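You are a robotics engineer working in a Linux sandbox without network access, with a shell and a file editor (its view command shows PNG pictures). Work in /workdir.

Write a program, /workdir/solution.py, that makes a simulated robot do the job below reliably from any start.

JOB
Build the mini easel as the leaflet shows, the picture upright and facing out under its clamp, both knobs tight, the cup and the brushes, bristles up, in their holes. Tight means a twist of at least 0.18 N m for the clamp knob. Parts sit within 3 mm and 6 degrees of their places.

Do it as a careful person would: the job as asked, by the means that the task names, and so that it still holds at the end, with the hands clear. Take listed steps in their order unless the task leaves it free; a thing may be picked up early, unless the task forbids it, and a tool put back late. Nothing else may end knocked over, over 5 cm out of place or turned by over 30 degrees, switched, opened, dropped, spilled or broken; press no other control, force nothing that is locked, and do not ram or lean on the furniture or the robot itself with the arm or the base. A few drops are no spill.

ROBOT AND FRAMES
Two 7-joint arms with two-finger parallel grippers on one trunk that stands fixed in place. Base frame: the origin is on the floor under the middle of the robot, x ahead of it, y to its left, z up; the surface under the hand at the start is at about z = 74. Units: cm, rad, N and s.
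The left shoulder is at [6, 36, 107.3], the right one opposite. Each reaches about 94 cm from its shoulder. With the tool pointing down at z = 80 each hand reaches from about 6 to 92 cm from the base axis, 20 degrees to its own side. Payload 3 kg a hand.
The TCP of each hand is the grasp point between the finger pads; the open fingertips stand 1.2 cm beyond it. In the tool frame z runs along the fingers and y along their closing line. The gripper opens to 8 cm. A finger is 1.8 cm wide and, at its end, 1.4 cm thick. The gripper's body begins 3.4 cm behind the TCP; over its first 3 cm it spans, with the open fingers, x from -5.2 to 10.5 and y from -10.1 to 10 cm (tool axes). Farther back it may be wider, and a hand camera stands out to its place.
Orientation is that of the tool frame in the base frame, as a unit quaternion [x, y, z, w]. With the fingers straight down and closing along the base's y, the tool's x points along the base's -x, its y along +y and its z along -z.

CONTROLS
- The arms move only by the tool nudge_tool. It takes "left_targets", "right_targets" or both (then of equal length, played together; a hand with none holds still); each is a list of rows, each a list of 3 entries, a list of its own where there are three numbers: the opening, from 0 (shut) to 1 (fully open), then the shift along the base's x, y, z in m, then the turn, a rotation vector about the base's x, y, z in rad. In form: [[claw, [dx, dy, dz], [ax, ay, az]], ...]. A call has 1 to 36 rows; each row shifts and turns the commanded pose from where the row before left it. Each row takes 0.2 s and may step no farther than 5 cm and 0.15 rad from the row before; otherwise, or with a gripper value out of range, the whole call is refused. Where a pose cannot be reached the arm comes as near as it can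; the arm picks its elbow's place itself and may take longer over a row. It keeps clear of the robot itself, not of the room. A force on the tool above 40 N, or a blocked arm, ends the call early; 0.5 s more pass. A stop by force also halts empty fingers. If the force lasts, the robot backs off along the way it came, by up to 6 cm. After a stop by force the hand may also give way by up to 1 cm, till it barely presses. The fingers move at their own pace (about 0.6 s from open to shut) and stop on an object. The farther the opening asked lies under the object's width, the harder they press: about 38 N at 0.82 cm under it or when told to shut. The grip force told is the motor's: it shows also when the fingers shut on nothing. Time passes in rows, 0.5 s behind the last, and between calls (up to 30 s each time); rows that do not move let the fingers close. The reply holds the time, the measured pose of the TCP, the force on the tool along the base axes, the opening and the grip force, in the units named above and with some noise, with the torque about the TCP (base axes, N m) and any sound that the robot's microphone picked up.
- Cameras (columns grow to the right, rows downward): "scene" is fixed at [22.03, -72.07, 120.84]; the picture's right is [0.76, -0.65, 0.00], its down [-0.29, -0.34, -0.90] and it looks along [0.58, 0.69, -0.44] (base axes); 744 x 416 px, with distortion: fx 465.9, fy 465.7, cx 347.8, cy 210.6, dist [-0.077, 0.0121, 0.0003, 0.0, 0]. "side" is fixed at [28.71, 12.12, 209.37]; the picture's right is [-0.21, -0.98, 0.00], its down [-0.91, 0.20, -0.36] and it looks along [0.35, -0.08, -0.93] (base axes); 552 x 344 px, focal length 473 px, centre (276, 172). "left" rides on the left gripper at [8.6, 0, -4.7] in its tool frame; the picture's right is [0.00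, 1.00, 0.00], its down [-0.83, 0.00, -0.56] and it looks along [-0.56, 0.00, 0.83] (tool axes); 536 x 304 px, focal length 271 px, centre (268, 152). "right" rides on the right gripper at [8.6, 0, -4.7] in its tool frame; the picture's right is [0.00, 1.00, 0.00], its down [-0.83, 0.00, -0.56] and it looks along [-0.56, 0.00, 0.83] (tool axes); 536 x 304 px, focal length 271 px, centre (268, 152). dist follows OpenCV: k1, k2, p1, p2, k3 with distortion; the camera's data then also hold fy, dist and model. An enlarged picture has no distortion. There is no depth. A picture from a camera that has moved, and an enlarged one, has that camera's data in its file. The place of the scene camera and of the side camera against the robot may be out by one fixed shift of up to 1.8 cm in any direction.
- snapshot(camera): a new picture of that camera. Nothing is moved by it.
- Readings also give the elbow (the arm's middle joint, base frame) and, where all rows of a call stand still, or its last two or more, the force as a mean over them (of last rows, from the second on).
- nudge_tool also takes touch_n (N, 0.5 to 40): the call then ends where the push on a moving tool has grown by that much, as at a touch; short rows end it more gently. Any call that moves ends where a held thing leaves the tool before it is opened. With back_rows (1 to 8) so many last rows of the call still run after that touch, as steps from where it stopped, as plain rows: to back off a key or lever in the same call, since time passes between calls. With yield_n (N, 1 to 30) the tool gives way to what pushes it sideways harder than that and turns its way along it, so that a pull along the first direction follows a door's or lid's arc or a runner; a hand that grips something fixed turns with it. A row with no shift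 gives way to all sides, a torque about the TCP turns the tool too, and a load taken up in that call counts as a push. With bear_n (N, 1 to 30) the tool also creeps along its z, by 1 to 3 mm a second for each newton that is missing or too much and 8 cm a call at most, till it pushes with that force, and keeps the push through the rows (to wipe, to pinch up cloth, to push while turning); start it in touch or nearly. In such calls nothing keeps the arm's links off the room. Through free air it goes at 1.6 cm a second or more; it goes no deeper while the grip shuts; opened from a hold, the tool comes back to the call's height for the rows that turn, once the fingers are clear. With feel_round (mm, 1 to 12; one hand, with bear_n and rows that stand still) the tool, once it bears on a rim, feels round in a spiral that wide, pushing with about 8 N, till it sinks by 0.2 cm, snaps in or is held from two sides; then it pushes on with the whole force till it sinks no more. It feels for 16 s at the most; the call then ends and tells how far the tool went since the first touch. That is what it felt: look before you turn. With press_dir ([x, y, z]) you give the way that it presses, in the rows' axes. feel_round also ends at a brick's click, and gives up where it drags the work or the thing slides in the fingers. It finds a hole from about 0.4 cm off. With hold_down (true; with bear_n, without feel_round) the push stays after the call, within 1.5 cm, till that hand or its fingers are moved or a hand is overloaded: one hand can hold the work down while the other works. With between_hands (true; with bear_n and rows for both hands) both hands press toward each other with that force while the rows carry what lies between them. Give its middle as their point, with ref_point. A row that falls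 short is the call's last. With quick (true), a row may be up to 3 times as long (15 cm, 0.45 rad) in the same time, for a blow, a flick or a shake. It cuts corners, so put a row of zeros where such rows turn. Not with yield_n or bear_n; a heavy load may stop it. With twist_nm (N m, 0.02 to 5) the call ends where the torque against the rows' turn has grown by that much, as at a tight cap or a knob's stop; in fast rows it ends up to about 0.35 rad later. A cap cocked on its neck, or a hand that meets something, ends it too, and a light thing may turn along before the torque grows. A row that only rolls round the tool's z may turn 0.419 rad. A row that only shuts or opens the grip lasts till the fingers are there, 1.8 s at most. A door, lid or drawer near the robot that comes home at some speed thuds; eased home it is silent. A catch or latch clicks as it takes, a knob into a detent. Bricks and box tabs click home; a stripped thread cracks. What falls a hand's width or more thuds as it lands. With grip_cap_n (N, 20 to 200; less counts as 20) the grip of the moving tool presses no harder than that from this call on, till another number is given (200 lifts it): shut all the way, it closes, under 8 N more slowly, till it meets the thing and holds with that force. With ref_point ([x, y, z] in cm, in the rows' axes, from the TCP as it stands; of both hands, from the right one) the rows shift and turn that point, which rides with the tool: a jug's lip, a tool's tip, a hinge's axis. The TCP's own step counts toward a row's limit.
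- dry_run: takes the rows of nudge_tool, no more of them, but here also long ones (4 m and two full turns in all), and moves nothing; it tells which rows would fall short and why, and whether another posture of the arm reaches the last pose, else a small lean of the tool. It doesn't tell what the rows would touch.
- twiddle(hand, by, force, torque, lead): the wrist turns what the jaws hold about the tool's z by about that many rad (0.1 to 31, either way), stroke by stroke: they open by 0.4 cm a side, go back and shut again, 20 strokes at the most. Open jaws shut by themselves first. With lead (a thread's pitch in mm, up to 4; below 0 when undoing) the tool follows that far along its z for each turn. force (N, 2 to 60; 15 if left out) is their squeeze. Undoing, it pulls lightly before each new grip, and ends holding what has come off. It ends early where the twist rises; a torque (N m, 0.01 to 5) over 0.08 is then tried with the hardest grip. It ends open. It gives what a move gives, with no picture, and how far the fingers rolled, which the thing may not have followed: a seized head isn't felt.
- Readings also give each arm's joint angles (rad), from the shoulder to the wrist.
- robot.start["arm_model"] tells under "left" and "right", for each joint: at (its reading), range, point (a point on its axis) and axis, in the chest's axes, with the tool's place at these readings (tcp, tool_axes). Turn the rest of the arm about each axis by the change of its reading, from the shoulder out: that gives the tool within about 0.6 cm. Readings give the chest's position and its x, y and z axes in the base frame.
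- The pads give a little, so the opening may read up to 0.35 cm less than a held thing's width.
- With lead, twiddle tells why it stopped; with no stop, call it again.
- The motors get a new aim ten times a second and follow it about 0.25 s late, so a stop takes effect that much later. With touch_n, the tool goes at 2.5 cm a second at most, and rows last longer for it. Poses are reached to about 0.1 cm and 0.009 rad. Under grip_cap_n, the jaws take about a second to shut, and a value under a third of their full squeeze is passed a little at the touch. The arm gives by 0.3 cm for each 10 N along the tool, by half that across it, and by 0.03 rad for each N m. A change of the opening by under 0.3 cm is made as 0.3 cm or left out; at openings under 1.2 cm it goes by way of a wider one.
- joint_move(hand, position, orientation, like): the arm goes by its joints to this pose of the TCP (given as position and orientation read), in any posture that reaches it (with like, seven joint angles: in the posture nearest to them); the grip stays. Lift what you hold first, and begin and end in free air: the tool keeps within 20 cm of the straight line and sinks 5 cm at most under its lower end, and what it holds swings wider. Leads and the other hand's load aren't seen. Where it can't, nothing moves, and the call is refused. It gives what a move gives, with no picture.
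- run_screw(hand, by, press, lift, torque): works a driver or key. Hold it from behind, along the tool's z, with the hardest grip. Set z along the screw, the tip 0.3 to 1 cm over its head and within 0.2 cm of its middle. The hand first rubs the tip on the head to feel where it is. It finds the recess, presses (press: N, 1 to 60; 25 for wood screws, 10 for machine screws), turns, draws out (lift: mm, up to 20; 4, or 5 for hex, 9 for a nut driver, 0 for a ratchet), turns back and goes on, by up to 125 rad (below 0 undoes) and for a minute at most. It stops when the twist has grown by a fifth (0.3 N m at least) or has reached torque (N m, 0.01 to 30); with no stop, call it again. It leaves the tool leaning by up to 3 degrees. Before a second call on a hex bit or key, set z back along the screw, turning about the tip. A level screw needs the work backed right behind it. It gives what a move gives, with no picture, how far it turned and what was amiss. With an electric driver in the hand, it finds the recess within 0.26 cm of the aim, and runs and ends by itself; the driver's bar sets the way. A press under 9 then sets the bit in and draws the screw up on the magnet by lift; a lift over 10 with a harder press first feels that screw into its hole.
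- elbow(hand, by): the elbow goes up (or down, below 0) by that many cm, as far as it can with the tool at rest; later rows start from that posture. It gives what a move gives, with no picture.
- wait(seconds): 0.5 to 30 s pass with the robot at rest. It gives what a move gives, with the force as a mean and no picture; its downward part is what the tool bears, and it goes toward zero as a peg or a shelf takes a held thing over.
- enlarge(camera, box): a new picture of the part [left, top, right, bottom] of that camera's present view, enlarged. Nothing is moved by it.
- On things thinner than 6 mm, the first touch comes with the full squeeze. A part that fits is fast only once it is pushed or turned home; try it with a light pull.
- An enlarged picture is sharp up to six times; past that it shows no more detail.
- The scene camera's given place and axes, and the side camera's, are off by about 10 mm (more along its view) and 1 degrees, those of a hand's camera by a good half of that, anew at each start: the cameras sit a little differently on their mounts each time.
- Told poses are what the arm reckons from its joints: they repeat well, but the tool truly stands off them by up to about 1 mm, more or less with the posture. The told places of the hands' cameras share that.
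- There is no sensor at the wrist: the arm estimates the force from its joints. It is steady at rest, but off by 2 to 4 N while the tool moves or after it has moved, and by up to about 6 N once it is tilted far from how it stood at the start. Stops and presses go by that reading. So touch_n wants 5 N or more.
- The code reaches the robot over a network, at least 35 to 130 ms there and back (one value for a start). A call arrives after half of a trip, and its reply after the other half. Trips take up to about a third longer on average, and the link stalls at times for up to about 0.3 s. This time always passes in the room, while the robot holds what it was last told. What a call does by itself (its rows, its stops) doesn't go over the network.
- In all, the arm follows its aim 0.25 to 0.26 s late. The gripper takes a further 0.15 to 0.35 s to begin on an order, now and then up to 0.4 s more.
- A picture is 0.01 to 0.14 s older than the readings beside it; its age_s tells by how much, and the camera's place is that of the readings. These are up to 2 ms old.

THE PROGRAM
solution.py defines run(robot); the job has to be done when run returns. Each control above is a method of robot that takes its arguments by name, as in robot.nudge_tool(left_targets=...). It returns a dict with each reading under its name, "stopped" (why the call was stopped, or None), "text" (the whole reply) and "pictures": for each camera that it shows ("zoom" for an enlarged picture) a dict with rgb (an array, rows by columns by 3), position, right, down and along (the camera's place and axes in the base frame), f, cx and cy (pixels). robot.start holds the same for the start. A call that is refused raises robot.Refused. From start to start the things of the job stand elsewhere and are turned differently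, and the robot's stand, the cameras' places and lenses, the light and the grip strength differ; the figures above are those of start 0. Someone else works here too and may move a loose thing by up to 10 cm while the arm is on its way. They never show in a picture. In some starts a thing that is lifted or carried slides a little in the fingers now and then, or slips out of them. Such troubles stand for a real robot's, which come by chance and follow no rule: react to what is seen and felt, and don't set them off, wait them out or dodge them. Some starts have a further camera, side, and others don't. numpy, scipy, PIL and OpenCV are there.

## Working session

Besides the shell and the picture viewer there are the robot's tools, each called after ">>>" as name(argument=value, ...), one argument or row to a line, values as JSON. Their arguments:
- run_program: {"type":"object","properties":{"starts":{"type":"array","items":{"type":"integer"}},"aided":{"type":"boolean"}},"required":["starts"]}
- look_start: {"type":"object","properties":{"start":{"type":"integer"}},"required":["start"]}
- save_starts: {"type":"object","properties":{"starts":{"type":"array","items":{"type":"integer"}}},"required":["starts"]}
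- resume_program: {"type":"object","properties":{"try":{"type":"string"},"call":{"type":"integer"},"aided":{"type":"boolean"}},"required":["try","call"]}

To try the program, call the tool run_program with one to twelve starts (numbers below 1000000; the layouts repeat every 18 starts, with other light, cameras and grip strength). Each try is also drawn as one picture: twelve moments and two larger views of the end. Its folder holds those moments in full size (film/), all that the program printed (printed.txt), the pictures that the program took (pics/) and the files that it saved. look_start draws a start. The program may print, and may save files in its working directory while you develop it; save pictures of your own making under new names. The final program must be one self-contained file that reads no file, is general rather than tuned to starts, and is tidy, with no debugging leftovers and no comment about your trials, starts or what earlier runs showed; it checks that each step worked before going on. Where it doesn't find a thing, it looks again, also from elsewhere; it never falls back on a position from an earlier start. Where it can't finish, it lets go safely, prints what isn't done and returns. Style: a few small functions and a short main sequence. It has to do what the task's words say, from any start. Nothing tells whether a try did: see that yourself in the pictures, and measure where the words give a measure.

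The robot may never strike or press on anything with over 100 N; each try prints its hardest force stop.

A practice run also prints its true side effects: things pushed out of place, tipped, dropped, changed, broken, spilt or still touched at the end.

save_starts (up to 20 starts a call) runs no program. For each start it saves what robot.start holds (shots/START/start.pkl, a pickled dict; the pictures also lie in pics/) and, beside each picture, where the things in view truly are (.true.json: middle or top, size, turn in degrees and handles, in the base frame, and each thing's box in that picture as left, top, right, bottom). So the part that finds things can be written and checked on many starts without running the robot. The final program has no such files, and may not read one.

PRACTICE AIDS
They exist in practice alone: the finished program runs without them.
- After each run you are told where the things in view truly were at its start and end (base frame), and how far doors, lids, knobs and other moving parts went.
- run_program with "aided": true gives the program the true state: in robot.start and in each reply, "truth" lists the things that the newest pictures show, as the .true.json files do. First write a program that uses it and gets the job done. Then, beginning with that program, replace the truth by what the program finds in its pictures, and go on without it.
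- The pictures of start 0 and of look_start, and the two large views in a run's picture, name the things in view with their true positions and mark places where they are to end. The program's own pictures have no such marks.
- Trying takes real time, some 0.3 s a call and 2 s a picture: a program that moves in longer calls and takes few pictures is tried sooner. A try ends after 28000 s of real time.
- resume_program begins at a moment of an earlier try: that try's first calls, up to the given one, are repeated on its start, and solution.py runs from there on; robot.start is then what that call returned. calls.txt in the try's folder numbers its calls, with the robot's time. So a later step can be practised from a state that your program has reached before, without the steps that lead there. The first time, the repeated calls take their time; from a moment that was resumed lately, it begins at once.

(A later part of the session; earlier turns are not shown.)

```bash
cd /workdir && cat src/1_shapes.py src/2_vision.py
```

```text
"""Builds the mini easel with two arms and their hand cameras.

Lengths are in cm, poses are 4 x 4 matrices in the robot's base frame. Every part has an
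edge model that is fitted to the pictures: on the table, in the fingers and in its seat.
"""
from collections import namedtuple
from contextlib import suppress
from functools import cache
from itertools import product

import cv2
import numpy as np
from numpy import pi
from numpy.linalg import inv, norm
from scipy.spatial.transform import Rotation


class Trouble(Exception):
    """A step did not work."""


# ---------------------------------------------------------------- frames

def frame(at=(0, 0, 0), turn=(0, 0, 0)):
    pose = np.eye(4)
    pose[:3, :3] = Rotation.from_rotvec(turn).as_matrix()
    pose[:3, 3] = at
    return pose


def shift(x=0.0, y=0.0, z=0.0):
    return frame((x, y, z))


def turned(x=0.0, y=0.0, z=0.0):
    return frame(turn=(x, y, z))


def apply(pose, points):
    return np.asarray(points, float) @ pose[:3, :3].T + pose[:3, 3]


def turn_of(pose):
    return Rotation.from_matrix(pose[:3, :3]).as_rotvec()


def unit(vectors):
    return vectors / (norm(vectors, axis=-1, keepdims=True) + 1e-12)


def dot(a, b):
    return (a * b).sum(-1, keepdims=True)


def heading(pose):
    return np.arctan2(pose[1, 0], pose[0, 0])


def wrap(angle):
    return (angle + pi) % (2 * pi) - pi


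def gap(a, b):
    """Distance and angle between two poses."""
    return norm(a[:3, 3] - b[:3, 3]), norm(turn_of(inv(a) @ b))


def box_distance(local, box):
    box = np.array(box, "f4")
    return np.sqrt(sum(np.maximum(abs(local[..., i] - box[i].mean()) - np.ptp(box[i]) / 2, 0) ** 2
                       for i in range(3)).min(-1))


DOWN = np.diag([-1.0, 1.0, -1.0, 1.0])


def tool_at(point, yaw=0.0, lean=0.0):
    """Fingers down at a point; a positive lean swings their tips away from the camera."""
    return frame(point, (0, 0, yaw)) @ turned(y=-lean) @ DOWN


# ---------------------------------------------------------------- the parts

class Shape:
    """Points on a part's edges (for the pictures), its convex solids, and points on its skin."""

    def __init__(self, spacing=0.25):
        self.spacing = spacing
        self.edge, self.way, self.skin = np.zeros((3, 0, 3))
        self.solids, self.corners, self.tubes = [], [], []

    def line(self, a, b):
        a, b = np.asarray(a, float), np.asarray(b, float)
        count = int(np.clip(norm(b - a) / self.spacing, 2, 36))
        self.edge = np.vstack([self.edge, np.linspace(a, b, count + 2)[1:-1]])
        self.way = np.vstack([self.way, np.tile((b - a) / norm(b - a), (count, 1))])

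    def loop(self, corners):
        for a, b in zip(corners, np.roll(corners, -1, 0)):
            self.line(a, b)
        return self

    def square(self, middle, width, pose=np.eye(4)):
        return self.loop(apply(pose, np.c_[polygon(4, width / 2 ** 0.5, pi / 4), np.zeros(4)] + middle))

    def ring(self, middle, radius):
        spokes = np.pad(polygon(int(np.clip(50 * radius, 16, 48)), 1.0), ((0, 0), (0, 1)))
        self.edge = np.vstack([self.edge, middle + radius * spokes])
        self.way = np.vstack([self.way, np.cross([0, 0, 1], spokes)])
        return self

    def prism(self, outline, z, pose=np.eye(4), edges="low top side"):
        low, top = (apply(pose, np.c_[outline, np.full(len(outline), h)]) for h in z)
        for name, corners in (("low", low), ("top", top)):
            if name in edges:
                self.loop(corners)
        if "side" in edges:
            for a, b in zip(low, top):
                self.line(a, b)
        up, after = pose[:3, 2], np.roll(low, -1, 0)
        out = np.cross(after - low, up)
        out /= norm(out, axis=1)[:, None]
        self.solids.append((np.vstack([out, up, -up]), np.r_[(out * low).sum(1), up @ top[0], -up @ low[0]]))
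        self.corners.append(np.vstack([low, top]))
        rim = np.vstack([np.linspace(a, b, int(norm(b - a) / 1.5) + 1, endpoint=False) for a, b in zip(low, after)])
        levels = np.linspace(0, z[1] - z[0], int((z[1] - z[0]) / 1.5) + 2)
        lid = top.mean(0) + (rim[::3] - low.mean(0)) / 2
        self.skin = np.vstack([self.skin, lid] + [rim + h * up for h in levels])
        return self

    def box(self, x, y, z, pose=np.eye(4), edges="low top side"):
        return self.prism([(x[1], y[1]), (x[0], y[1]), (x[0], y[0]), (x[1], y[0])], z, pose, edges)

    def tube(self, radius, z):
        self.tubes.append((radius, z))
        return self.prism(polygon(12, radius), z, edges="")

    @property
    def bounds(self):
        return np.c_[self.skin.min(0), self.skin.max(0)]

    def outline(self, eye):
        """Edge points and their directions as seen from eye, with the flanks of round pieces."""
        points, ways = [self.edge], [self.way]
        for (radius, z), side in product(self.tubes, (1, -1)):
            angle = np.arctan2(eye[1], eye[0]) + side * np.arccos(min(0.99, radius / (norm(eye[:2]) + 1e-9)))
            heights = np.linspace(z[0], z[1], int((z[1] - z[0]) / self.spacing) + 2)[1:-1]
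            points.append(np.c_[np.tile(polygon(1, radius, angle), (len(heights), 1)), heights])
            ways.append(np.tile([0.0, 0.0, 1.0], (len(heights), 1)))
        return np.vstack(points), np.vstack(ways)

    def hides(self, points, eye, swell=-0.03):
        hidden = np.zeros(len(points), bool)
        for normals, offsets in self.solids:
            slope = (eye - points) @ normals.T + 1e-12
            meets = (offsets + swell - points @ normals.T) / slope
            hidden |= np.where(slope < 0, meets, 0).max(1) < np.where(slope > 0, meets, 1).min(1)
        return hidden


def polygon(corners, radius, start=0.0):
    angles = start + np.arange(corners) * 2 * pi / corners
    return radius * np.c_[np.cos(angles), np.sin(angles)]


def both(half):
    return -half, half


# Each part's origin is the middle of its underside; x runs along it and y toward its back.
BLOCK = frame((0, 3.365, 5.11), (-np.radians(10), 0, 0))   # top of the base's leaning socket block
RISER = BLOCK @ shift(z=-3.6)                               # midway between the posts' feet
TRAY = 3.35
CUP_HOLE = shift(6.2, -5.96, TRAY)
BRUSH_HOLES = shift(-8.0, -5.96, TRAY), shift(-3.5, -5.96, TRAY)
POST_X = -6.0, 6.0
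POST_WOOD, POST_TIP = 20.7, 22.7
LEDGE_HOLES, CLAMP_HOLES = 1.0, 0.85


def make_shapes():
    base = Shape(0.3).box(both(10), both(8.75), (0.3, 1.3))
    base.box(both(10), (-8.75, -3.27), (1.3, TRAY), edges="top side")
    base.box(both(8.5), both(1.7), (-3.5, 0), BLOCK, edges="top side").ring(CUP_HOLE[:3, 3], 2.06)
    ledge = Shape().box(both(8.5), both(2.6), (0, 1.2)).box(both(8.5), (-2.6, -2.02), (1.2, 1.88), edges="top side")
    clamp = Shape().box(both(8.5), both(2.55), (0.5, 1.7))
    for lip in ((-2.55, -2.05), (2.05, 2.55)):
        clamp.box(both(8.5), lip, (0, 0.5), edges="low side")
    rail = Shape().box(both(8.5), both(1.2), (0, 1.2))
    for x, hole in zip(POST_X, BRUSH_HOLES):
        base.square((x, 0, -0.02), 1.63, BLOCK).ring(hole[:3, 3], 0.63)
        ledge.square((x, LEDGE_HOLES, 1.18), 1.69)
        clamp.square((x, CLAMP_HOLES, 1.68), 1.69)
        rail.ring((x, 0, 1.2), 0.5)
    post = Shape(0.12).box(both(0.8), both(0.8), (0.2, 20.1), edges="low side").square((0, 0, POST_WOOD), 1.24)
    for x, y in product((-1, 1), repeat=2):
        post.line((0.8 * x, 0.8 * y, 20.1), (0.62 * x, 0.62 * y, POST_WOOD))
    post.box(both(0.6), both(0.6), (20.1, POST_WOOD), edges="").tube(0.28, (POST_WOOD, POST_TIP - 0.1))
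    post.ring((0, 0, POST_WOOD), 0.28).ring((0, 0, POST_TIP - 0.08), 0.28)
    stand = Shape().box(both(6), both(3.5), (0, 0.6))
    for wall in ((-2.1, -0.9), (0.9, 2.1)):
        stand.box(both(6), wall, (0.6, 2.6), edges="top side")
    return dict(
        base=base, ledge=ledge, clamp=clamp, rail=rail, post=post, stand=stand,
        spacer=Shape(0.15).box(both(1.5), both(1.5), (0, 2.2)).square((0, 0, 2.18), 1.8),
        knob=Shape(0.15).prism(polygon(10, 1.4), (0.6, 1.9), edges="low top").ring((0, 0, 1.9), 0.33).tube(0.8, (0, 0.6)),
        cup=Shape(0.15).tube(2.0, (0, 4.8)).ring((0, 0, 4.8), 2.0).ring((0, 0, 4.8), 1.79).ring((0, 0, 0.1), 2.0),
        brush=Shape(0.2).tube(0.6, (0.4, 7.0)).tube(0.5, (9.45, 11.0)).ring((0, 0, 9.45), 0.5)
        .prism(polygon(8, 0.5), (7.0, 13.5), edges=""),
        canvas=Shape().box(both(7.5), both(0.8), (0, 11)),
        rack=Shape(0.3).box(both(10), both(3.5), (0, 3)),
        leaflet=Shape(1.0).box(both(21), (0, 0.1), (0, 29.7), turned(x=-0.47)).box(both(21), (3, 20), (0, 1), edges=""))


SHAPES = make_shapes()
NOWHERE = shift(x=-1000)


class Part:
    """A thing on the table. It rides with its holder: another part, a hand or nothing."""

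    def __init__(self, kind, pose=NOWHERE, holder=None, seat=None):
        self.kind, self.shape, self.seat = kind, SHAPES[kind], seat
        self.put(pose, holder)

    def put(self, pose, holder=None):
        self.holder, self.offset = holder, inv(holder.pose) @ pose if holder else pose

    @property
    def pose(self):
        return self.holder.pose @ self.offset if self.holder else self.offset

    @property
    def skin(self):
        return apply(self.pose, self.shape.skin)

    def distance(self, points):
        """How near these points come to the box around the part."""
        return box_distance(apply(inv(self.pose), points), self.shape.bounds)


# ---------------------------------------------------------------- fitting shapes to pictures

SHIFTS = np.array([step for step in product(range(-6, 7), repeat=2) if norm(step) <= 6]) / 6


def camera_pose(picture):
    axes = np.array([picture["right"], picture["down"], picture["along"]]).T
    return frame(picture["position"], Rotation.from_matrix(axes).as_rotvec())


def framed(camera, lens, points):
    focal, centre, size = lens
    seen = apply(inv(camera), points)
    pixels = focal * seen[:, :2] / np.maximum(seen[:, 2:], 1e-3) + centre
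    return (seen[:, 2] > 1) & (pixels > 3).all(1) & (pixels < size - 4).all(1)


def outlines(parts):
    return [(part.shape, part.pose) for part in parts]


def hidden(points, camera, blockers, swell=-0.03):
    behind = np.zeros(len(points), bool)
    for shape, pose in blockers:
        behind |= shape.hides(apply(inv(pose), points), apply(inv(pose), camera[:3, 3]), swell)
    return behind


class View:
    """A picture of a hand's camera with the tool's pose at that moment."""

    def __init__(self, arm, picture):
        self.arm, self.rgb, self.focal = arm, picture["rgb"], picture["f"]
        self.centre = np.array([picture["cx"], picture["cy"]]) - 0.5
        self.tool = camera_pose(picture) @ inv(arm.told_mount)
        self.tool[:3, 3] = arm.pose[:3, 3]
        self.fingers = finger_shape(arm.width)
        self.image = cv2.GaussianBlur(np.sqrt(self.rgb.astype("f4") / 255), (0, 0), 0.7)

    @property
    def camera(self):
        return self.tool @ self.arm.mount

    def pixels(self, seen):
        return self.focal * seen[..., :2] / np.maximum(seen[..., 2:], 1e-3) + self.centre

    def sample(self, image, pixels):
        pixels = pixels.astype("f4")
        return cv2.remap(image, pixels[..., 0], pixels[..., 1], cv2.INTER_LINEAR, borderMode=cv2.BORDER_REPLICATE)

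    def shows(self, points, blockers=()):
        """Which of these points lie in the picture with nothing known in front of them."""
        free = framed(self.camera, (self.focal, self.centre, np.array(self.rgb.shape[1::-1])), points)
        free[free] = ~hidden(points[free], self.camera, [(self.fingers, self.tool), *blockers])
        return free

    def nearest_edges(self, pixels, normals, reach):
        """Offset along each normal to a colour edge within reach, and that edge's strength.

        The points first vote for a common shift, so that they don't each take the edge next to theirs.
        """
        steps = np.arange(-np.ceil(reach) - 2, np.ceil(reach) + 2.1, 0.5)
        lines = pixels[:, None] + steps[:, None] * normals[:, None]
        along = normals[:, None, ::-1] * (1, -1)
        profile = sum(self.sample(self.image, lines + k * along) for k in (-2, 0, 2)) / 3
        slope, steps = norm(profile[:, 4:] - profile[:, :-4], axis=2), steps[3:-3]
        before, here, after = slope[:, :-2], slope[:, 1:-1], slope[:, 2:]
        rows, offsets = np.arange(len(pixels)), reach * SHIFTS @ normals.T
        support = cv2.dilate(np.sqrt(here), np.ones((1, 1 + 2 * int(reach / 5))))
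        votes = support[rows, np.clip(2 * (offsets - steps[0]) + 0.5, 0, len(steps) - 1).astype(int)].sum(1)
        common = offsets[np.argmax(votes * (1 - 0.05 * norm(SHIFTS, axis=1)))]
        merit = np.sqrt(here) * np.exp(-2 * ((steps - common[:, None]) / reach) ** 2) * ((here >= after) & (here > before))
        best = rows, merit.argmax(1)
        fine = 0.25 * (before - after)[best] / np.minimum((before - 2 * here + after)[best], -1e-9)
        return steps[best[1]] + np.clip(fine, -0.5, 0.5), here[best] * (merit[best] > 0)


def finger_shape(width):
    fingers = Shape()
    for y in ((width / 2 + 0.1, width / 2 + 2.1), (-width / 2 - 2.1, -width / 2 - 0.1)):
        fingers.box(both(1.1), y, (-3.4, 1.35), edges="")
    return fingers


def match_edges(view, shape, pose, reach, blockers):
    """For the visible edge points: place, the direction in space that the picture measures, miss and weight."""
    camera = view.camera
    points, ways = shape.outline(apply(inv(pose), camera[:3, 3]))
    points, ways = apply(pose, points), ways @ pose[:3, :3].T
    free = view.shows(points, [(shape, pose), *blockers])
    if free.sum() < 4:
        return None
    points, ways = points[free], ways[free]
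    seen = apply(inv(camera), points)
    pixels = view.pixels(seen)
    along = view.pixels(apply(inv(camera), points + 0.01 * ways)) - pixels
    normals = along[:, ::-1] * (-1, 1) / (norm(along, axis=1)[:, None] + 1e-9)
    window = max(2.0, reach * view.focal / np.median(seen[:, 2]))
    miss, strength = view.nearest_edges(pixels, normals, window)
    slope = view.focal / seen[:, 2:] * np.c_[normals, -(normals * seen[:, :2]).sum(1) / seen[:, 2]]
    unit = window / 3
    return points, slope @ camera[:3, :3].T / unit, miss / unit, np.clip((strength - 0.015) / 0.05, 0, 1)


def levers(points, slopes, pivot):
    """How the measured misses change when the points shift and turn with the pivot frame."""
    local = slopes @ pivot[:3, :3]
    return np.c_[local, np.cross(apply(inv(pivot), points), local)]


FLAT = (1, 1, 0, 0, 0, 0.3)                         # freedom of a part that lies on the table
MOUNT_PLAY = (1, 1, 1, 0.02, 0.02, 0.02)


def fit(shape, pose, views, play=FLAT, reach=0.6, pivot=None, blockers=(), calibrate=False):
    """Moves pose till the shape's edges lie on those in the views; gives it with the match of each edge point.

    play is the doubt in the three shifts and turns of the pivot frame. With calibrate, the
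    camera's seat on its hand is fitted as well.
    """
    pivot = pose if pivot is None else pivot
    stiffness = 1 / (np.r_[play, np.multiply(MOUNT_PLAY, calibrate)] + 1e-6) ** 2
    total = np.zeros(12)
    for window in np.geomspace(reach, 0.06, 8):
        found = [(v, match_edges(v, shape, pose, window, blockers)) for v in views]
        found = [(np.c_[levers(*m[:2], pivot), -levers(*m[:2], v.camera)], m[2], m[3]) for v, m in found if m]
        if not found:
            return pose, np.zeros(1)
        jacobian, miss, weight = (np.concatenate(column) for column in zip(*found))
        step = np.zeros(12)
        for _ in range(8):
            trust = 0.1 * weight / (1 + (miss - jacobian @ step) ** 2) ** 2
            step = np.linalg.solve(jacobian.T @ (jacobian * trust[:, None]) + np.diag(stiffness),
                                   jacobian.T @ (trust * miss) - stiffness * total)
        total += step
        moved = pivot @ frame(step[:3], step[3:6])
        pose, pivot = moved @ inv(pivot) @ pose, moved
        if calibrate:
            views[0].arm.mount = views[0].arm.mount @ frame(step[6:9], step[9:])
    return pose, weight * (abs(miss - jacobian @ step) < 2)
```

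```bash
cd /workdir && cat src/3_arm.py src/4_find.py
```

```text
# ---------------------------------------------------------------- the arms

UPPER_ARM, FOREARM, WRIST_BACK, WRIST_OUT = 32.66, 39.28, 20.7, 8.8
HAND = [(both(2.0), both(10.2), (-6, -3.4)), (both(2.7), both(10.4), (-11, -6)), (both(4.6), both(10.2), (-15, -11)),
        ((-5.2, 0), both(1.6), (-8.6, -4.2)), ((7.3, 11.3), both(1.5), (-8.4, -4.0)), ((2, 9), both(0.6), (-10.2, -6.6))]
BERTH = 3.0                                         # room that a travelling arm likes to have


def finger_boxes(opening):
    return [(both(0.95), sorted(side * (opening / 2 + np.array(y))), z)
            for side in (1, -1) for y, z in (((0, 1.5), (-1, 1.2)), ((0, 2.6), (-3.4, -1)))]


def link_distance(points, a, b):
    """Least distance of the points from each of the lines a to b."""
    offset, line = points - a[:, None].astype("f4"), (b - a).astype("f4")[:, None]
    share = np.clip((offset * line).sum(2) / (line ** 2).sum(2), 0, 1)
    return norm(offset - share[..., None] * line, axis=2).min(1)


class Arm:
    """One arm: its readings, its commanded pose, its camera, and where it can go."""

    def __init__(self, robot, name, bench):
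        self.robot, self.name, self.bench, self.side = robot, name, bench, 1 if name == "left" else -1
        start, picture = robot.start, robot.start["pictures"][name]
        model = start["arm_model"][name]
        self.shoulder = np.add(model["point"][0], start["chest position"])
        self.mid_twist = self.side * np.mean(model["range"][6])
        tool = frame(np.add(model["tcp"], start["chest position"]),
                     Rotation.from_matrix(np.transpose(model["tool_axes"])).as_rotvec())
        self.told_mount = inv(tool) @ camera_pose(picture)
        self.mount = self.told_mount.copy()
        self.lens = picture["f"], np.array([picture["cx"], picture["cy"]]), np.array(picture["rgb"].shape[1::-1])
        self.read(start)
        self.aim, self.claw = self.pose, 1.0

    def read(self, reply):
        self.pose = frame(reply[self.name + "_position"],
                          Rotation.from_quat(reply[self.name + "_orientation"]).as_rotvec())
        self.force = np.array(reply[self.name + "_ft_force"])
        self.width = reply[self.name + "_gripper_width"]
        return reply

    @property
    def load(self):
        return next((part for part in self.bench.parts if part.holder is self), None)

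    @property
    def empty(self):
        return self.width < 0.3

    def bearing(self, point):
        return np.arctan2(*(point - self.shoulder)[1::-1])

    def skeleton(self, tools):
        """Elbow and wrist at these tool poses, and the ease of each: over 0 is in reach, 1 is comfortable."""
        along = tools[:, :3, 2]
        hub = tools[:, :3, 3] - WRIST_BACK * along
        ahead = (hub - self.shoulder) * (1, 1, 0)
        out = ahead = unit(ahead - dot(ahead, along) * along)
        for _ in range(2):
            wrist = hub - WRIST_OUT * out
            span, ray = norm(wrist - self.shoulder, axis=1), unit(wrist - self.shoulder)
            up = unit((0, 0, 1) - ray[:, 2:] * ray)
            dip = np.arccos(np.clip((FOREARM ** 2 + span ** 2 - UPPER_ARM ** 2) / (2 * FOREARM * span), -1, 1))[:, None]
            elbow = wrist - FOREARM * (np.cos(dip) * ray - np.sin(dip) * up)
            forearm = np.cos(dip + 0.21) * ray - np.sin(dip + 0.21) * up
            bend = dot(forearm, ahead)
            out = unit(forearm - dot(forearm, along) * along + np.maximum(0, 0.2 - bend) * ahead)
        twist = np.arctan2(-dot(out, tools[:, :3, 1]), -dot(out, tools[:, :3, 0]))[:, 0]
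        ease = [(71 - span) / 4, (span - 17) / 12, (bend[:, 0] + 0.55) / 0.9, (2.6 - abs(wrap(twist - self.mid_twist))) / 0.5]
        return elbow, wrist, np.min(ease, axis=0)

    def room(self, tools, parts, opening, load=None):
        """The arm's least distance from these parts, the table and the wall at each tool pose."""
        tools = np.asarray(tools)
        points = np.vstack([part.skin for part in parts] + [NOWHERE[:3, 3]]).astype("f4")
        elbow, wrist, ease = self.skeleton(tools)
        room = [np.where(ease > 0, 99, -1), link_distance(points, wrist, elbow) - 7,
                link_distance(points, *(tools[:, :3, 3] - back * tools[:, :3, 2] for back in (15, 26))) - 4.7]
        near = (points > tools[:, :3, 3].min(0) - 28).all(1) & (points < tools[:, :3, 3].max(0) + 28).all(1)
        points = np.vstack([points[near], points[-1]])
        bodies = [(tools, HAND, 0), (tools, finger_boxes(opening), BERTH)]
        if load:
            bodies.append((tools @ load.offset, [load.shape.bounds], 0))
        for poses, boxes, low_allowance in bodies:
            local = (points - poses[:, None, :3, 3].astype("f4")) @ poses[:, :3, :3].astype("f4")
            room += [box_distance(local, box) for box in boxes]
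            corners = np.vstack([list(product(*box)) for box in boxes]) @ poses[:, :3, :3].swapaxes(1, 2) + poses[:, None, :3, 3]
            room += [corners[..., 2].min(1) - self.bench.table + low_allowance, self.bench.wall - corners[..., 0].max(1)]
        return np.min(room, axis=0)

    def split(self, pose):
        """A pose as place, tilt and yaw, the yaw within the range of the wrist."""
        tilt = unit(np.cross([0, 0, -1], pose[:3, 2])) * np.arccos(np.clip(-pose[2, 2], -1, 1))
        middle = self.bearing(pose[:3, 3]) + self.mid_twist
        return np.r_[pose[:3, 3], tilt, middle + wrap(heading(turned(*-tilt) @ pose @ DOWN) - middle)]

    def path(self, start, goals, step, gentle=True):
        """Poses along straight legs through the goals; gentle legs begin and end slowly."""
        poses = []
        for a, b in zip(map(self.split, [start, *goals]), map(self.split, goals)):
            count = max(norm((b - a)[:3]) / step, (norm((b - a)[3:6]) + abs(b - a)[6]) / 0.13, 0.1)
            shares = np.linspace(0, 1, int(np.ceil(count * (1.5 if gentle else 1))) + 1)[1:, None]
            shares = shares ** 2 * (3 - 2 * shares) if gentle else shares
            poses += [frame(p[:3], p[3:6]) @ turned(z=p[6]) @ DOWN for p in a + shares * (b - a)]
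        return poses

    def route(self, goal):
        """Way points to a goal that keep the arm and its load clear of everything."""
        start, load, dice = self.aim, self.load, np.random.default_rng(0)
        others = [part for part in self.bench.parts if part is not load]
        routes = [[goal]]
        for height in max(start[2, 3], goal[2, 3]) + np.array([0, 5, 10, 16, 24]):
            routes.append([shift(z=height - end[2, 3]) @ end for end in (start, goal)] + [goal])
        for _ in range(40):
            routes.append([shift(*dice.uniform((-25, -12, 0), (3, 12, 25))) @ end for end in (start, goal)] + [goal])
        least = 0.7 * min(1.5, *self.room([start, goal], others, self.width, load))
        best, best_squeeze = None, np.inf
        for route in routes:
            room = self.room(self.path(start, route, 2.0, gentle=False), others, self.width, load)
            squeeze = (np.maximum(0, BERTH - room) ** 2).sum()
            if room.min() >= least and squeeze < best_squeeze - 1:
                best, best_squeeze = route, squeeze
            if best_squeeze < 1 + 6 * np.maximum(0, BERTH - room[[0, -1]]).sum() ** 2:
                break
        if best is None or least <= 0:
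            raise Trouble(f"no clear way for the {self.name} hand")
        return best

    def rows(self, poses):
        return {self.name + "_targets": [[self.claw, ((b - a)[:3, 3] / 100).tolist(), turn_of(b @ inv(a)).tolist()]
                                         for a, b in zip([self.aim] + poses, poses)]}

    def play(self, poses, **options):
        """Sends the tool through these poses; gives the reason if the call was stopped."""
        for first in range(0, len(poses), 36):
            batch = poses[first:first + 36]
            stopped = self.read(self.robot.nudge_tool(**self.rows(batch), **options))["stopped"]
            off = gap(self.pose, batch[-1])
            self.aim = self.pose if stopped or off[0] > 0.2 or off[1] > 0.015 else batch[-1]
            if stopped or off[0] > 1 or off[1] > 0.05:
                return stopped or "out of reach"
        return None

    def go(self, *goals, step=1.5):
        if stopped := self.play(self.path(self.aim, goals, step)):
            raise Trouble(f"the {self.name} hand did not arrive: {stopped}")

    def travel(self, goal):
        """Goes round everything to a goal, elbow high: one that has drifted aside winds up the shoulder."""
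        distance, angle = gap(self.aim, goal)
        if distance > 15 or angle > 0.3:
            self.robot.elbow(hand=self.name, by=20)
        self.go(*self.route(goal), step=3.0 if self.load else 4.0)
        self.rest()

    def feel(self, goal, force=8):
        """Goes slowly toward a goal till it touches; tells whether it did."""
        return bool(self.play(self.path(self.aim, [goal], 0.25, gentle=False), touch_n=force))

    def bring(self, seat, force=8):
        """Shifts the load's origin to a seat's without turning; tells whether it touched on the way."""
        touched = self.feel(shift(*(seat - self.load.pose)[:3, 3]) @ self.aim, force)
        self.rest()
        return touched

    def grip(self, width, **options):
        self.claw = float(np.clip(width / 8, 0, 1))
        self.play([self.aim], **options)

    def rest(self, seconds=0.5):
        self.read(self.robot.wait(seconds=seconds))

    def park(self):
        self.travel(tool_at((38, 48 * self.side, self.bench.table + 38)))

    def look(self, points=None, margin=1.0):
        """A picture of the resting hand's camera, enlarged to show these points."""
        if points is None:
            return View(self, self.robot.snapshot(camera=self.name)["pictures"][self.name])
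        focal, centre, size = self.lens
        seen = apply(inv(self.pose @ self.mount), points)
        pixels = np.clip(focal * seen[:, :2] / np.maximum(seen[:, 2:], 1) + centre, 0, size)
        span = np.ptp(pixels, axis=0) + 2 * margin * focal / max(seen[:, 2].mean(), 1)
        half = size / 2 * np.clip((span / size).max(), 1 / 6, 1)
        middle = np.clip((pixels.min(0) + pixels.max(0)) / 2, half, size - half)
        box = np.r_[middle - half, middle + half].tolist()
        return View(self, self.robot.enlarge(camera=self.name, box=box)["pictures"]["zoom"])

    def sees(self, tool, points, blockers):
        """The share of the points that the camera would see from a tool pose."""
        camera, blockers = tool @ self.mount, [(finger_shape(self.width), tool), *blockers]
        return np.mean(framed(camera, self.lens, points) & ~hidden(points, camera, blockers))

    def vantage(self, point, distance, yaw, lean):
        """The tool pose from which the camera looks straight at a point."""
        tool = tool_at((0, 0, 0), yaw, lean)
        return shift(*(point - apply(tool @ self.mount, (0, 0, distance)))) @ tool


# ---------------------------------------------------------------- finding things

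# Colours as log(red / green), log(blue / green) and log(green), less those of the table top.
PALETTE = [("table", 0, 0, 0), ("table", 0, 0, -0.45), ("red", 0.95, 0.1, -1.1), ("blue", -0.1, 0.65, -0.95),
           ("wood", 0.4, -0.17, 0.2), ("wood", 0.53, -0.3, 0), ("wood", 0.57, -0.38, -0.45),
           ("dark", 0.42, -0.02, -0.35), ("dark", 0.54, -0.11, -0.6), ("dark", 0.42, -0.15, -1.25),
           ("black", 0.21, 0.15, -0.6), ("black", 0.22, 0.1, -1.2), ("white", 0.21, 0.12, 0.4), ("white", 0.2, 0.06, 0)]
# What each thing shows from above: patches as colour, middle, and half length and width (or a radius).
PATCHES = dict(
    base=[("wood", (0, 0, 2.2), (10, 8.75))],
    rack=[("black", (0, 0, 2.4), (10, 3.5)), ("wood", (-7.5, 0, 13), (0.8,)), ("wood", (-2, 0, 13), (0.8,))],
    stand=[("black", (0, -2.2, 1.2), (6, 1.3)), ("white", (0, 0, 11.2), (7.5, 0.8))],
    leaflet=[("white", (0, 2.5, 0.3), (21, 2.5)), ("white", (0, 6, 11), (20, 2)), ("table", (0, -1.2, 0), (21, 1.2)),
             ("table", (-22.5, 0, 0), (1.2, 2)), ("table", (22.5, 0, 0), (1.2, 2))],
    ledge=[("wood", (0, 0, 1.2), (8.5, 2.6))],
    clamp=[("dark", (0, 0, 1.2), (8.5, 2.55))],
    rail=[("wood", (0, 0, 1.2), (8.5, 1.2))],
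    cup=[("red", (0, 0, 2.4), (2.0,))],
    spacer=[("dark", (0, 0, 1.2), (1.5, 1.5))],
    knob=[("black", (0, 0, 1.2), (1.4,))])
TURNS = dict(base=4, ledge=2, clamp=2, spacer=3)    # ways round that only the edges tell apart
CELL = 0.4
GRID = np.stack(np.meshgrid(np.arange(16, 120, CELL), np.arange(-72, 72, CELL), indexing="ij"), -1)


def tones(view):
    red, green, blue = np.log(cv2.GaussianBlur(view.rgb.astype("f4"), (0, 0), 0.8) + 4).transpose(2, 0, 1)
    return np.dstack([red - green, blue - green, green])


def table_tone(views):
    """The colour of the green top in one camera's pictures."""
    seen = np.vstack([tones(view)[::4, ::4].reshape(-1, 3) for view in views])
    greenness = -seen[:, 0] - seen[:, 1]
    return np.median(seen[greenness > np.percentile(greenness, 65)], axis=0)


def mean_under(layer, stencil):
    return cv2.filter2D(layer, -1, stencil / stencil.sum())


class Survey:
    """Several views of the table, sorted by colour and laid over each other at any height."""

    def __init__(self, bench, views):
        self.bench, self.views, self.labels, self.open = bench, views, [], []
        for view in views:
            tone = tones(view) - table_tone([v for v in views if v.arm is view.arm])
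            self.labels.append(np.argmin([norm((tone - entry[1:]) * (1, 1, 0.25), axis=2) for entry in PALETTE], 0))
            self.open.append(1 - covered(view, [(view.fingers, view.tool)]))
        self.green = self.layer("table", 0)[0]
        _, areas, sizes, _ = cv2.connectedComponentsWithStats((self.green > 0.5).astype("u1"))
        rim = cv2.convexHull(np.argwhere(areas == 1 + sizes[1:, 4].argmax())[:, ::-1].astype("i4"))
        self.top = cv2.erode(cv2.fillConvexPoly(np.zeros_like(self.green), rim, 1), np.ones((7, 7)))

    def blank(self, parts):
        """From now on, leaves out the pixels that these parts cover."""
        self.open = [mask * (1 - covered(view, outlines(parts))) for view, mask in zip(self.views, self.open)]

    def layer(self, colour, height):
        """For each cell at this height, the share of the views that show the colour, and anything but table."""
        points = np.dstack([GRID, np.full(GRID.shape[:2], self.bench.table + height)])
        meaning = np.array([(entry[0] == colour, entry[0] != "table", 1) for entry in PALETTE], "f4")
        votes = sum(cv2.remap(meaning[label] * mask[..., None], view.pixels(apply(inv(view.camera), points)).astype("f4"),
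                              None, cv2.INTER_LINEAR) for view, label, mask in zip(self.views, self.labels, self.open))
        return (votes / (votes[..., 2:] + 0.3)).transpose(2, 0, 1)[:2]

    def matches(self, kind):
        """The best poses for a thing's patches to show their colour, with bare table around it."""
        layers = [self.layer(colour, middle[2]) for colour, middle, _ in PATCHES[kind]]
        span = int(max(norm(middle[:2]) + norm(half) for _, middle, half in PATCHES[kind]) / CELL) + 5
        offsets = np.moveaxis(np.mgrid[-span:span + 1, -span:span + 1, :1], 0, -1)[:, :, 0] * CELL
        best, best_yaw = np.zeros((2, *GRID.shape[:2]), "f4")
        for yaw in np.linspace(-pi, pi, 4 * (span // 2), endpoint=False):
            local = [(abs(apply(turned(z=-yaw), offsets) - middle)[..., :2], half) for _, middle, half in PATCHES[kind]]
            outside = [(at - half).max(2) if len(half) == 2 else norm(at, axis=2) - half for at, half in local]
            shown = [mean_under(layer[0] * self.top, cells < 0) for layer, cells in zip(layers, outside)]
            score = np.prod(np.maximum(shown, 0), axis=0) ** (1 / len(shown))
            score -= 0.8 * (kind != "leaflet") * mean_under(layers[0][1], abs(outside[0] - 1.2) < 0.6)
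            best_yaw[score > best] = yaw
            best = np.maximum(best, score)
        peaks = np.argwhere((best > max(0.25, 0.75 * best.max())) & (best == cv2.dilate(best, np.ones((9, 9)))))
        found = [(best[i, j], frame((*GRID[i, j], self.bench.table), (0, 0, best_yaw[i, j]))) for i, j in peaks]
        return sorted(found, key=lambda entry: -entry[0])[:3]

    def refine(self, part, pose, reach, around):
        """Fits a part's edges in each of its three best views; gives the best pose and the mean match."""
        points = apply(pose, part.shape.skin[::4])
        views = sorted(self.views, key=lambda v: norm((v.camera - pose)[:3, 3]) - 60 * v.shows(points, around).mean())
        fits = [fit(part.shape, pose, [view], FLAT, reach, blockers=around) for view in views[:3]]
        return max(fits, key=lambda entry: entry[1].sum())[0], np.concatenate([match for _, match in fits]).mean()

    def locate(self, part, around):
        """Puts a loose part where its colours and edges are; tells whether there is such a place."""
        turns = np.linspace(0, 2 * pi, TURNS.get(part.kind, 1), endpoint=False)
        fits = [(*self.refine(part, pose @ turned(z=turn), 3.0 if part.kind == "leaflet" else 1.0, around), score)
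                for score, pose in self.matches(part.kind) for turn in turns]
        pose, match, score = max(fits, key=lambda entry: entry[1] + entry[2], default=(NOWHERE, 0, 0))
        part.put(pose if match > 0.4 else NOWHERE)
        return match > 0.4


def covered(view, things):
    mask = np.zeros(view.rgb.shape[:2], "f4")
    for shape, pose in things:
        for corners in shape.corners:
            seen = apply(inv(view.camera) @ pose, corners)
            if seen[:, 2].min() > 1:
                rim = cv2.convexHull(view.pixels(seen).round().astype("i4"))
                cv2.polylines(cv2.fillConvexPoly(mask, rim, 1), [rim], True, 1, 4)
    return mask


def blooms(views, canvas):
    """How much strong colour the upper part of the canvas's front shows: a posy does, its stems or a back don't."""
    points = apply(canvas, list(product(np.linspace(-6, 6, 25), [-0.85], np.linspace(6, 9.5, 8))))
    shares = [0]
    for view in views:
        if view.shows(points, [(SHAPES["canvas"], canvas)]).mean() > 0.9:
            tone = view.sample(tones(view), view.pixels(apply(inv(view.camera), points))[None])[0, :, :2]
            shares.append(np.mean(norm(tone - np.median(tone, axis=0), axis=1) > 0.3))
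    return max(shares)


# ---------------------------------------------------------------- the bench

# The leaflet's order, with each part's seat on the base.
SEATS = [("base", np.eye(4)), *(("post", RISER @ shift(x)) for x in POST_X[::-1]),
         *(("spacer", RISER @ shift(x, 0, 3.6)) for x in POST_X), ("ledge", RISER @ shift(0, -LEDGE_HOLES, 5.8)),
         ("canvas", RISER @ shift(0, -1.75, 7.0)), ("clamp", RISER @ shift(0, -CLAMP_HOLES, 17.5)),
         ("rail", RISER @ shift(0, 0, POST_WOOD)), *(("knob", RISER @ shift(x, 0, 21.9)) for x in POST_X),
         ("cup", CUP_HOLE @ shift(z=-1.95)), *(("brush", hole @ shift(z=-1.95)) for hole in BRUSH_HOLES)]
LOOKOUTS = (36, 40, -0.4), (56, 44, -0.2), (74, 36, -0.15), (69, 9, -0.15), (52, 4, -0.3), (36, 12, -0.4)


class Bench:
    """The table, the things on it and the two arms."""

    def __init__(self, robot):
        self.table, self.wall, self.bare = 74.0, 92.0, None
        self.dice = np.random.default_rng(0)
        self.job = [Part(kind, seat=seat) for kind, seat in SEATS]
        self.fixtures = rack, stand, _ = [Part(kind) for kind in ("rack", "stand", "leaflet")]
        self.parts, self.base = self.job + self.fixtures, self.job[0]
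        for part, x in zip(self.all("post") + self.all("brush"), (-7.5, -2, 3, 7.5)):
            part.put(rack.pose @ shift(x, 0, 0.4), rack)
        self.all("canvas")[0].put(stand.pose @ shift(z=0.6), stand)
        self.arms = [Arm(robot, name, self) for name in ("left", "right")]
        self.busy = None

    def all(self, kind):
        return [part for part in self.parts if part.kind == kind]

    def others(self, *parts):
        return [part for part in self.parts if part not in parts]

    def use(self, arm):
        """Only one arm is over the table at a time."""
        if self.busy not in (None, arm):
            self.busy.park()
        self.busy = arm

    def look_around(self, stray=0.0):
        views = []
        for arm in sorted(self.arms, key=lambda arm: arm is not self.busy):
            self.use(arm)
            for x, y, lean in LOOKOUTS + stray * self.dice.uniform(-1, 1, (len(LOOKOUTS), 3)) * (4, 6, 0.1):
                arm.travel(tool_at((x, y * arm.side, self.table + 38), 0, lean))
                views.append(arm.look())
        return views

    def find_all(self, views):
        """Checks that each loose thing is where it was and seeks those that are not; gives what is missing."""
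        survey = Survey(self, views)
        loose = [part for kind in PATCHES for part in self.all(kind) if part.holder is None]
        for part in loose:
            pose, match = survey.refine(part, part.pose, 1.0, outlines(self.others(part)))
            part.put(pose if match > 0.6 else NOWHERE)
        for part in loose:
            if part.offset is NOWHERE:
                survey.blank(self.parts)
                survey.locate(part, outlines(self.others(part)))
        canvas = self.all("canvas")[0]
        canvas.put(max(canvas.pose, canvas.pose @ turned(z=pi), key=lambda pose: blooms(views, pose)), canvas.holder)
        survey.blank(self.parts)
        clutter = cv2.morphologyEx(1.0 * (survey.layer("table", 0)[1] > 0.6), cv2.MORPH_OPEN, np.ones((3, 3)))
        self.bare = cv2.distanceTransform((survey.top > clutter).astype("u1"), cv2.DIST_L2, 5) * CELL
        self.wall = GRID[survey.top > 0, 0].max()
        return [part for part in loose if part.offset is NOWHERE]
```

```bash
cd /workdir && cat src/5_plan.py src/6_measure.py
```

```text
# ---------------------------------------------------------------- planning

Hold = namedtuple("Hold", "point width symmetry leans entry release")
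# point: the TCP's place in the part; symmetry: how many ways round it fits; leans: of the tool, to seat it;
# entry and release: the heights over its seat where it goes in and is let go.
HOLDS = dict(
    base=Hold(BLOCK @ shift(z=-1.5), 3.4, 1, (0,), 0, 0),
    post=Hold(shift(z=19.55), 1.6, 4, (0, 0.25), 3.6, 0),
    spacer=Hold(shift(z=1.45), 3.0, 4, (0,), 19.1, 14.7),
    ledge=Hold(shift(z=1.35), 5.2, 1, (0,), 16.9, 12.0),
    canvas=Hold(shift(z=10.0), 1.6, 1, (0,), 0.8, 0),
    clamp=Hold(shift(z=1.45), 5.1, 1, (0,), 4.8, 0),
    rail=Hold(shift(z=1.35), 2.4, 2, (0,), 2.0, 0),
    knob=Hold(shift(z=1.5), 2.66, 10, (0,), 0.8, 0.7),
    cup=Hold(shift(z=4.0), 4.0, 12, (0, 0.3), 1.95, 0),
    brush=Hold(shift(z=10.5), 1.0, 12, (0, 0.3), 1.95, 0))
LIFT = 6.0                                          # frees any part and clears the low ones
Plan = namedtuple("Plan", "merit arm grasp start goal")


def opening_for(part):
    return HOLDS[part.kind].width + 1.1


@cache
def grasps(kind, aside):
    """Tool poses in a part's frame, each with its cost. There are more for only moving it on the table."""
    hold, found = HOLDS[kind], []
    leans = (0, 0.3, -0.3, 0.5, -0.5) if aside else hold.leans
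    slides = (0, -4, 4) if aside and kind in ("base", "ledge", "clamp", "rail") else (0,)
    for flip, lean, slide in product((0, pi)[:1 + hold.symmetry % 2], leans, slides):
        grasp = hold.point @ tool_at((slide, 0, 0.3 * (lean not in hold.leans)), flip, lean)
        if min(box_distance(apply(inv(grasp), SHAPES[kind].skin), box) for box in HAND) > 0.15:
            found.append((grasp, 0.5 * abs(lean) + 0.06 * abs(slide)))
    return found


def grips(bench, part, pose, around, aside=False):
    """For each arm and grasp that can serve a pose: how well, and at which of the poses that look alike."""
    twins = [pose @ turned(z=angle) for angle in np.linspace(0, 2 * pi, HOLDS[part.kind].symmetry, endpoint=False)]
    found = {}
    for arm, (number, (grasp, cost)) in product(bench.arms, enumerate(grasps(part.kind, aside or part is bench.base))):
        tools = np.array([twin @ shift(z=up) @ grasp for twin in twins for up in (0, 3, 7)])
        merit = np.minimum(arm.skeleton(tools)[2], 1)
        if merit.max() > 0.1:
            room = arm.room(tools, around, opening_for(part))
            merit = np.minimum(merit, np.interp(room, (0.2, 0.7, 2.5), (0, 0.6, 1))).reshape(-1, 3).min(1)
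            twist = np.array([abs(arm.split(tool)[6] - arm.bearing(pose[:3, 3])) for tool in tools[::3]])
            best = np.argmax(merit - 0.04 * twist)
            if merit[best] > 0.1:
                found[arm, number] = Plan(merit[best] * (1 - cost), arm, grasp, twins[best], twins[best])
    return found


def best_plan(starts, goals):
    """The best way to carry a part in one grip, or None."""
    pairs = [(starts[key], goals[key]) for key in starts if key in goals]
    plans = [a._replace(merit=2 / (1 / a.merit + 1 / b.merit), goal=b.goal) for a, b in pairs]
    return max(plans, key=lambda plan: plan.merit, default=None)


class Seating:
    """The ways to seat a part on a base at some site, among the things that are there at its turn."""

    def __init__(self, bench, part, site):
        turn, hold = bench.job.index(part), HOLDS[part.kind]
        self.bench, self.part, self.easel = bench, part, [Part(p.kind, site @ p.seat) for p in bench.job[:turn]]
        self.around = self.easel + bench.job[turn + 1:] + bench.fixtures
        self.goals = grips(bench, part, site @ part.seat @ shift(z=hold.release), self.around)
        self.merit = max((goal.merit for goal in self.goals.values()), default=-20)

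    def plan(self, pose):
        if self.easel and self.easel[0].distance(apply(pose, self.part.shape.skin)) < 1.5:
            return None
        return best_plan(grips(self.bench, self.part, pose, self.around), self.goals)


def bare_under(bench, points):
    """The least distance of these points from the table's edge and from unknown things."""
    cells = np.clip(((points[:, :2] - GRID[0, 0]) / CELL).astype(int), 0, np.subtract(bench.bare.shape, 1))
    return bench.bare[cells[:, 0], cells[:, 1]].min()


def choose_site(bench):
    """A pose for the base, facing the robot, that both hands reach well and that needs few parts moved."""
    loose = [part for part in bench.job[1:] if part.holder is None]
    movable = [part for part in loose if grips(bench, part, part.pose, bench.others(*loose), aside=True)] + [bench.base]

    def cost(site):
        skin = apply(site, bench.base.shape.skin)
        if bare_under(bench, skin) < 1 or min(thing.distance(skin) for thing in bench.fixtures) < 4:
            return np.inf
        total = 0.02 * gap(site, bench.base.pose)[0]
        for part in bench.job:
            seating = Seating(bench, part, site)
            plan = seating.plan(part.pose)
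            total += 0.7 / plan.merit if plan else 3 - seating.merit if part in movable else 20
        return total

    return min((frame((x, y, bench.table), (0, 0, -pi / 2)) for x in range(46, 63, 4) for y in range(-8, 9, 4)), key=cost)


def side_trip(bench, part, site):
    """A plan to set a part down at a free spot from where it can go straight to its seat, or None."""
    starts = grips(bench, part, part.pose, bench.others(part), aside=True)
    seating, symmetry = Seating(bench, part, site), HOLDS[part.kind].symmetry
    around, spots = bench.others(part) + seating.easel, []
    for x, y, yaw in product(range(30, 80, 4), range(-52, 53, 4), np.arange(0, 2 * pi / symmetry, pi / 4)) if starts else ():
        spot = frame((x, y, bench.table), (0, 0, yaw))
        skin = apply(spot, part.shape.skin[::2])
        if bare_under(bench, skin) > 2 and (clear := min(thing.distance(skin) for thing in around)) > 2.5:
            spots.append((0.1 * gap(spot, part.pose)[0] - min(clear, 10) + bench.dice.random(), spot))
    for _, spot in sorted(spots, key=lambda entry: entry[0])[:300]:
        if (onward := seating.plan(spot)) and onward.merit > 0.9 * seating.merit:
            plan = best_plan(starts, grips(bench, part, spot, around, aside=True))
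            if plan and plan.merit > 0.7 * best_plan(starts, starts).merit:
                return plan
    return None


def blocker(bench, part):
    """The loose neighbour that keeps the hand from a part, if there is one."""
    loose = [other for other in bench.job[1:] if other.holder is None and other is not part]
    ways = grips(bench, part, part.pose, bench.others(part, *loose))
    plan = best_plan(ways, ways)
    rooms = {other: plan.arm.room([plan.start @ plan.grasp], [other], opening_for(part))[0] for other in loose if plan}
    return min((other for other in rooms if rooms[other] < 0.5), key=rooms.get, default=None)


def next_move(bench, part, site):
    """What to set aside, and how, so that a part can go to its seat: a neighbour in the way, or the part itself."""
    for mover in (blocker(bench, part), part):
        if mover and mover.holder is None and (plan := side_trip(bench, mover, site)):
            return mover, plan
    return None


# ---------------------------------------------------------------- measuring

WOBBLE = (0.02, 0.02, 0.03, 0.02, 0.02, 0.02)       # freedom of a post in its socket
RATTLE = (0.3, 0.3, 0.03, 0.015, 0.015, 0.05)       # and of a part in the rack or the stand
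CREEP = (0.1, 0.1, 0, 0, 0, 0.004)                  # and of the base between two looks
ASPECTS = (0, 0), (0, -0.45), (1.5, 0), (1.5, -0.45), (2.0, 0), (-0.7, -0.2)


def measure(arm, part, views, play=FLAT, reach=0.6, pivot=None, need=0.5, rivals=()):
    """Fits a part to the views, from where it is thought to be and from the rival poses."""
    around = outlines(arm.bench.others(part))
    fits = [fit(part.shape, pose, views, play, reach, pivot, around) for pose in (part.pose, *rivals)]
    pose, match = max(fits, key=lambda entry: (entry[1] - 0.3).sum() + 2 * (entry is fits[0]))
    if match.sum() < need * (len(match) + 10):
        raise Trouble(f"the {part.kind} is not where it was expected")
    part.put(pose, part.holder)


def vantages(arm, point, distance, aspects):
    """For these yaws and leans, the tool poses that look at a point and have room."""
    tools = np.array([arm.vantage(point, distance, yaw, lean) for yaw, lean in aspects])
    return tools[(arm.room(tools, arm.bench.parts, arm.width) > 2) & (arm.skeleton(tools)[2] > 0.3)]


def calibrate(arm, parts):
    """Finds how the camera sits on its hand by looking from several sides at the handiest of these parts."""
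    def tour(part):
        middle = part.skin.mean(0)
        return vantages(arm, middle, 32, [(arm.bearing(middle) / 2 - arm.side * yaw, lean) for yaw, lean in ASPECTS])

    arm.bench.use(arm)
    part, views = max(parts, key=lambda part: len(tour(part)) + 1.5 * arm.bench.dice.random()), []
    for tool in tour(part):
        arm.travel(tool)
        views.append(arm.look(part.skin, 1.5))
    pose, mount, around = part.pose, arm.mount, outlines(arm.bench.others(part))
    for reach in (1.2, 0.4):
        pose, match = fit(part.shape, pose, views, (1, 1, 0.1, 0, 0, 0.1), reach, None, around, calibrate=True)
    if match.mean() < 0.6:
        arm.mount = mount
        raise Trouble(f"the views of the {part.kind} do not agree")
    part.put(shift(z=arm.bench.table - pose[2, 3]) @ pose)


def standing_posts(bench):
    return sorted((post for post in bench.all("post") if post.holder is bench.base), key=lambda post: post.offset[0, 3])


def on_posts(part):
    return part.kind not in ("base", "post", "cup", "brush")


def bearers(bench, part):
    """What a part goes on, the base or one or two posts, each with the points of it that matter."""
    if not on_posts(part):
        return {bench.base: apply(bench.base.pose, bench.base.shape.edge[::12])}
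    heights = (22.2, POST_TIP) if part.kind == "knob" else (15, 17, 19, 21, 22, POST_TIP)
    return {post: apply(post.pose, [(0, 0, z) for z in heights])
            for post in standing_posts(bench) if abs(post.offset - part.seat)[0, 3] < 9}


def sight(arm, part, reach):
    """Measures what a part goes on: the base, and how the posts lean in their sockets."""
    base = arm.bench.base
    with suppress(Trouble if on_posts(part) else ()):
        measure(arm, base, [arm.look(base.skin)], CREEP, reach, need=0.4)
    for post, points in bearers(arm.bench, part).items():
        if post is not base:
            measure(arm, post, [arm.look(points)], WOBBLE, reach, post.pose @ shift(z=1.0), 0.25)


def seat_of(bench, part):
    """Where a part goes, on the base or along the posts as they stand."""
    if not on_posts(part):
        return bench.base.pose @ part.seat
    x, y, z = (inv(RISER) @ part.seat)[:3, 3]
    left, right = (apply(post.pose, [(0, 0, 0), (0, 0, POST_WOOD)]) for post in standing_posts(bench))
    foot, top = left + (right - left) * (x - POST_X[0]) / np.ptp(POST_X)
    up = unit(top - foot)
    back = unit(np.cross(up, right[1] - left[1]))
    return np.vstack([np.c_[np.cross(back, up), back, up, foot], (0, 0, 0, 1)]) @ shift(0, y, z)


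def nearby(arm, tool, merit):
    """Of the poses with room around and above a tool pose, the one with the most merit."""
    tools = np.array([shift(*step) @ tool for step in product(range(-12, 13, 4), range(-12, 13, 4), (0, 4, 8))])
    roomy = arm.room(tools, arm.bench.others(arm.load), arm.width, arm.load) > 1.2
    return max([tool, *tools[roomy]], key=lambda near: merit(near) - 0.02 * gap(near, tool)[0])


def clutter_behind(arm, tool):
    """The share of the load that the camera would see against other things than the bare table."""
    camera, bench = tool @ arm.mount, arm.bench
    rays = apply(tool @ arm.load.offset, arm.load.shape.skin[::3]) - camera[:3, 3]
    ground = camera[:3, 3] + rays * (bench.table - camera[2, 3]) / np.minimum(rays[:, 2:], -0.1)
    return hidden(ground, camera, outlines(bench.others(arm.load)), 0.8).mean()


def grasp_of(arm):
    """Measures how the load sits between the pads, where it may have slid; gives the tool's pose in its frame."""
    part = arm.load
    arm.travel(nearby(arm, arm.aim, lambda tool: -2 * clutter_behind(arm, tool)))
    views = [arm.look(points, 0.8) for points in (part.skin, part.skin[part.shape.skin[:, 2] < 2])]
    slid = [shift(z=-drop) @ part.pose for drop in np.arange(0.6, 3.1, 0.6)]
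    measure(arm, part, views, (0.2, 0.1, 0.15, 0.004, 0.015, 0.006), 0.4, arm.pose, 0.3, slid)
    return inv(part.offset)


def seated(arm, part):
    """Looks at a part from the front, and if need be from other sides; tells whether it is down in its seat."""
    bench, placed = arm.bench, part.pose
    middle, front = part.skin.mean(0), heading(bench.base.pose) + pi / 2
    for tool in vantages(arm, middle, 30, [(front + yaw, lean) for lean in (0.35, 0) for yaw in (0, 0.6, -0.6)])[:3]:
        arm.travel(tool)
        with suppress(Trouble):
            measure(arm, part, [arm.look(part.skin)], (0.2, 0.1, 0.3, 0.02, 0.03, 0.02), 0.5)
            if abs(inv(placed) @ part.pose)[2, 3] < 0.35:
                return True
        part.put(placed, part.holder)
    return False
```

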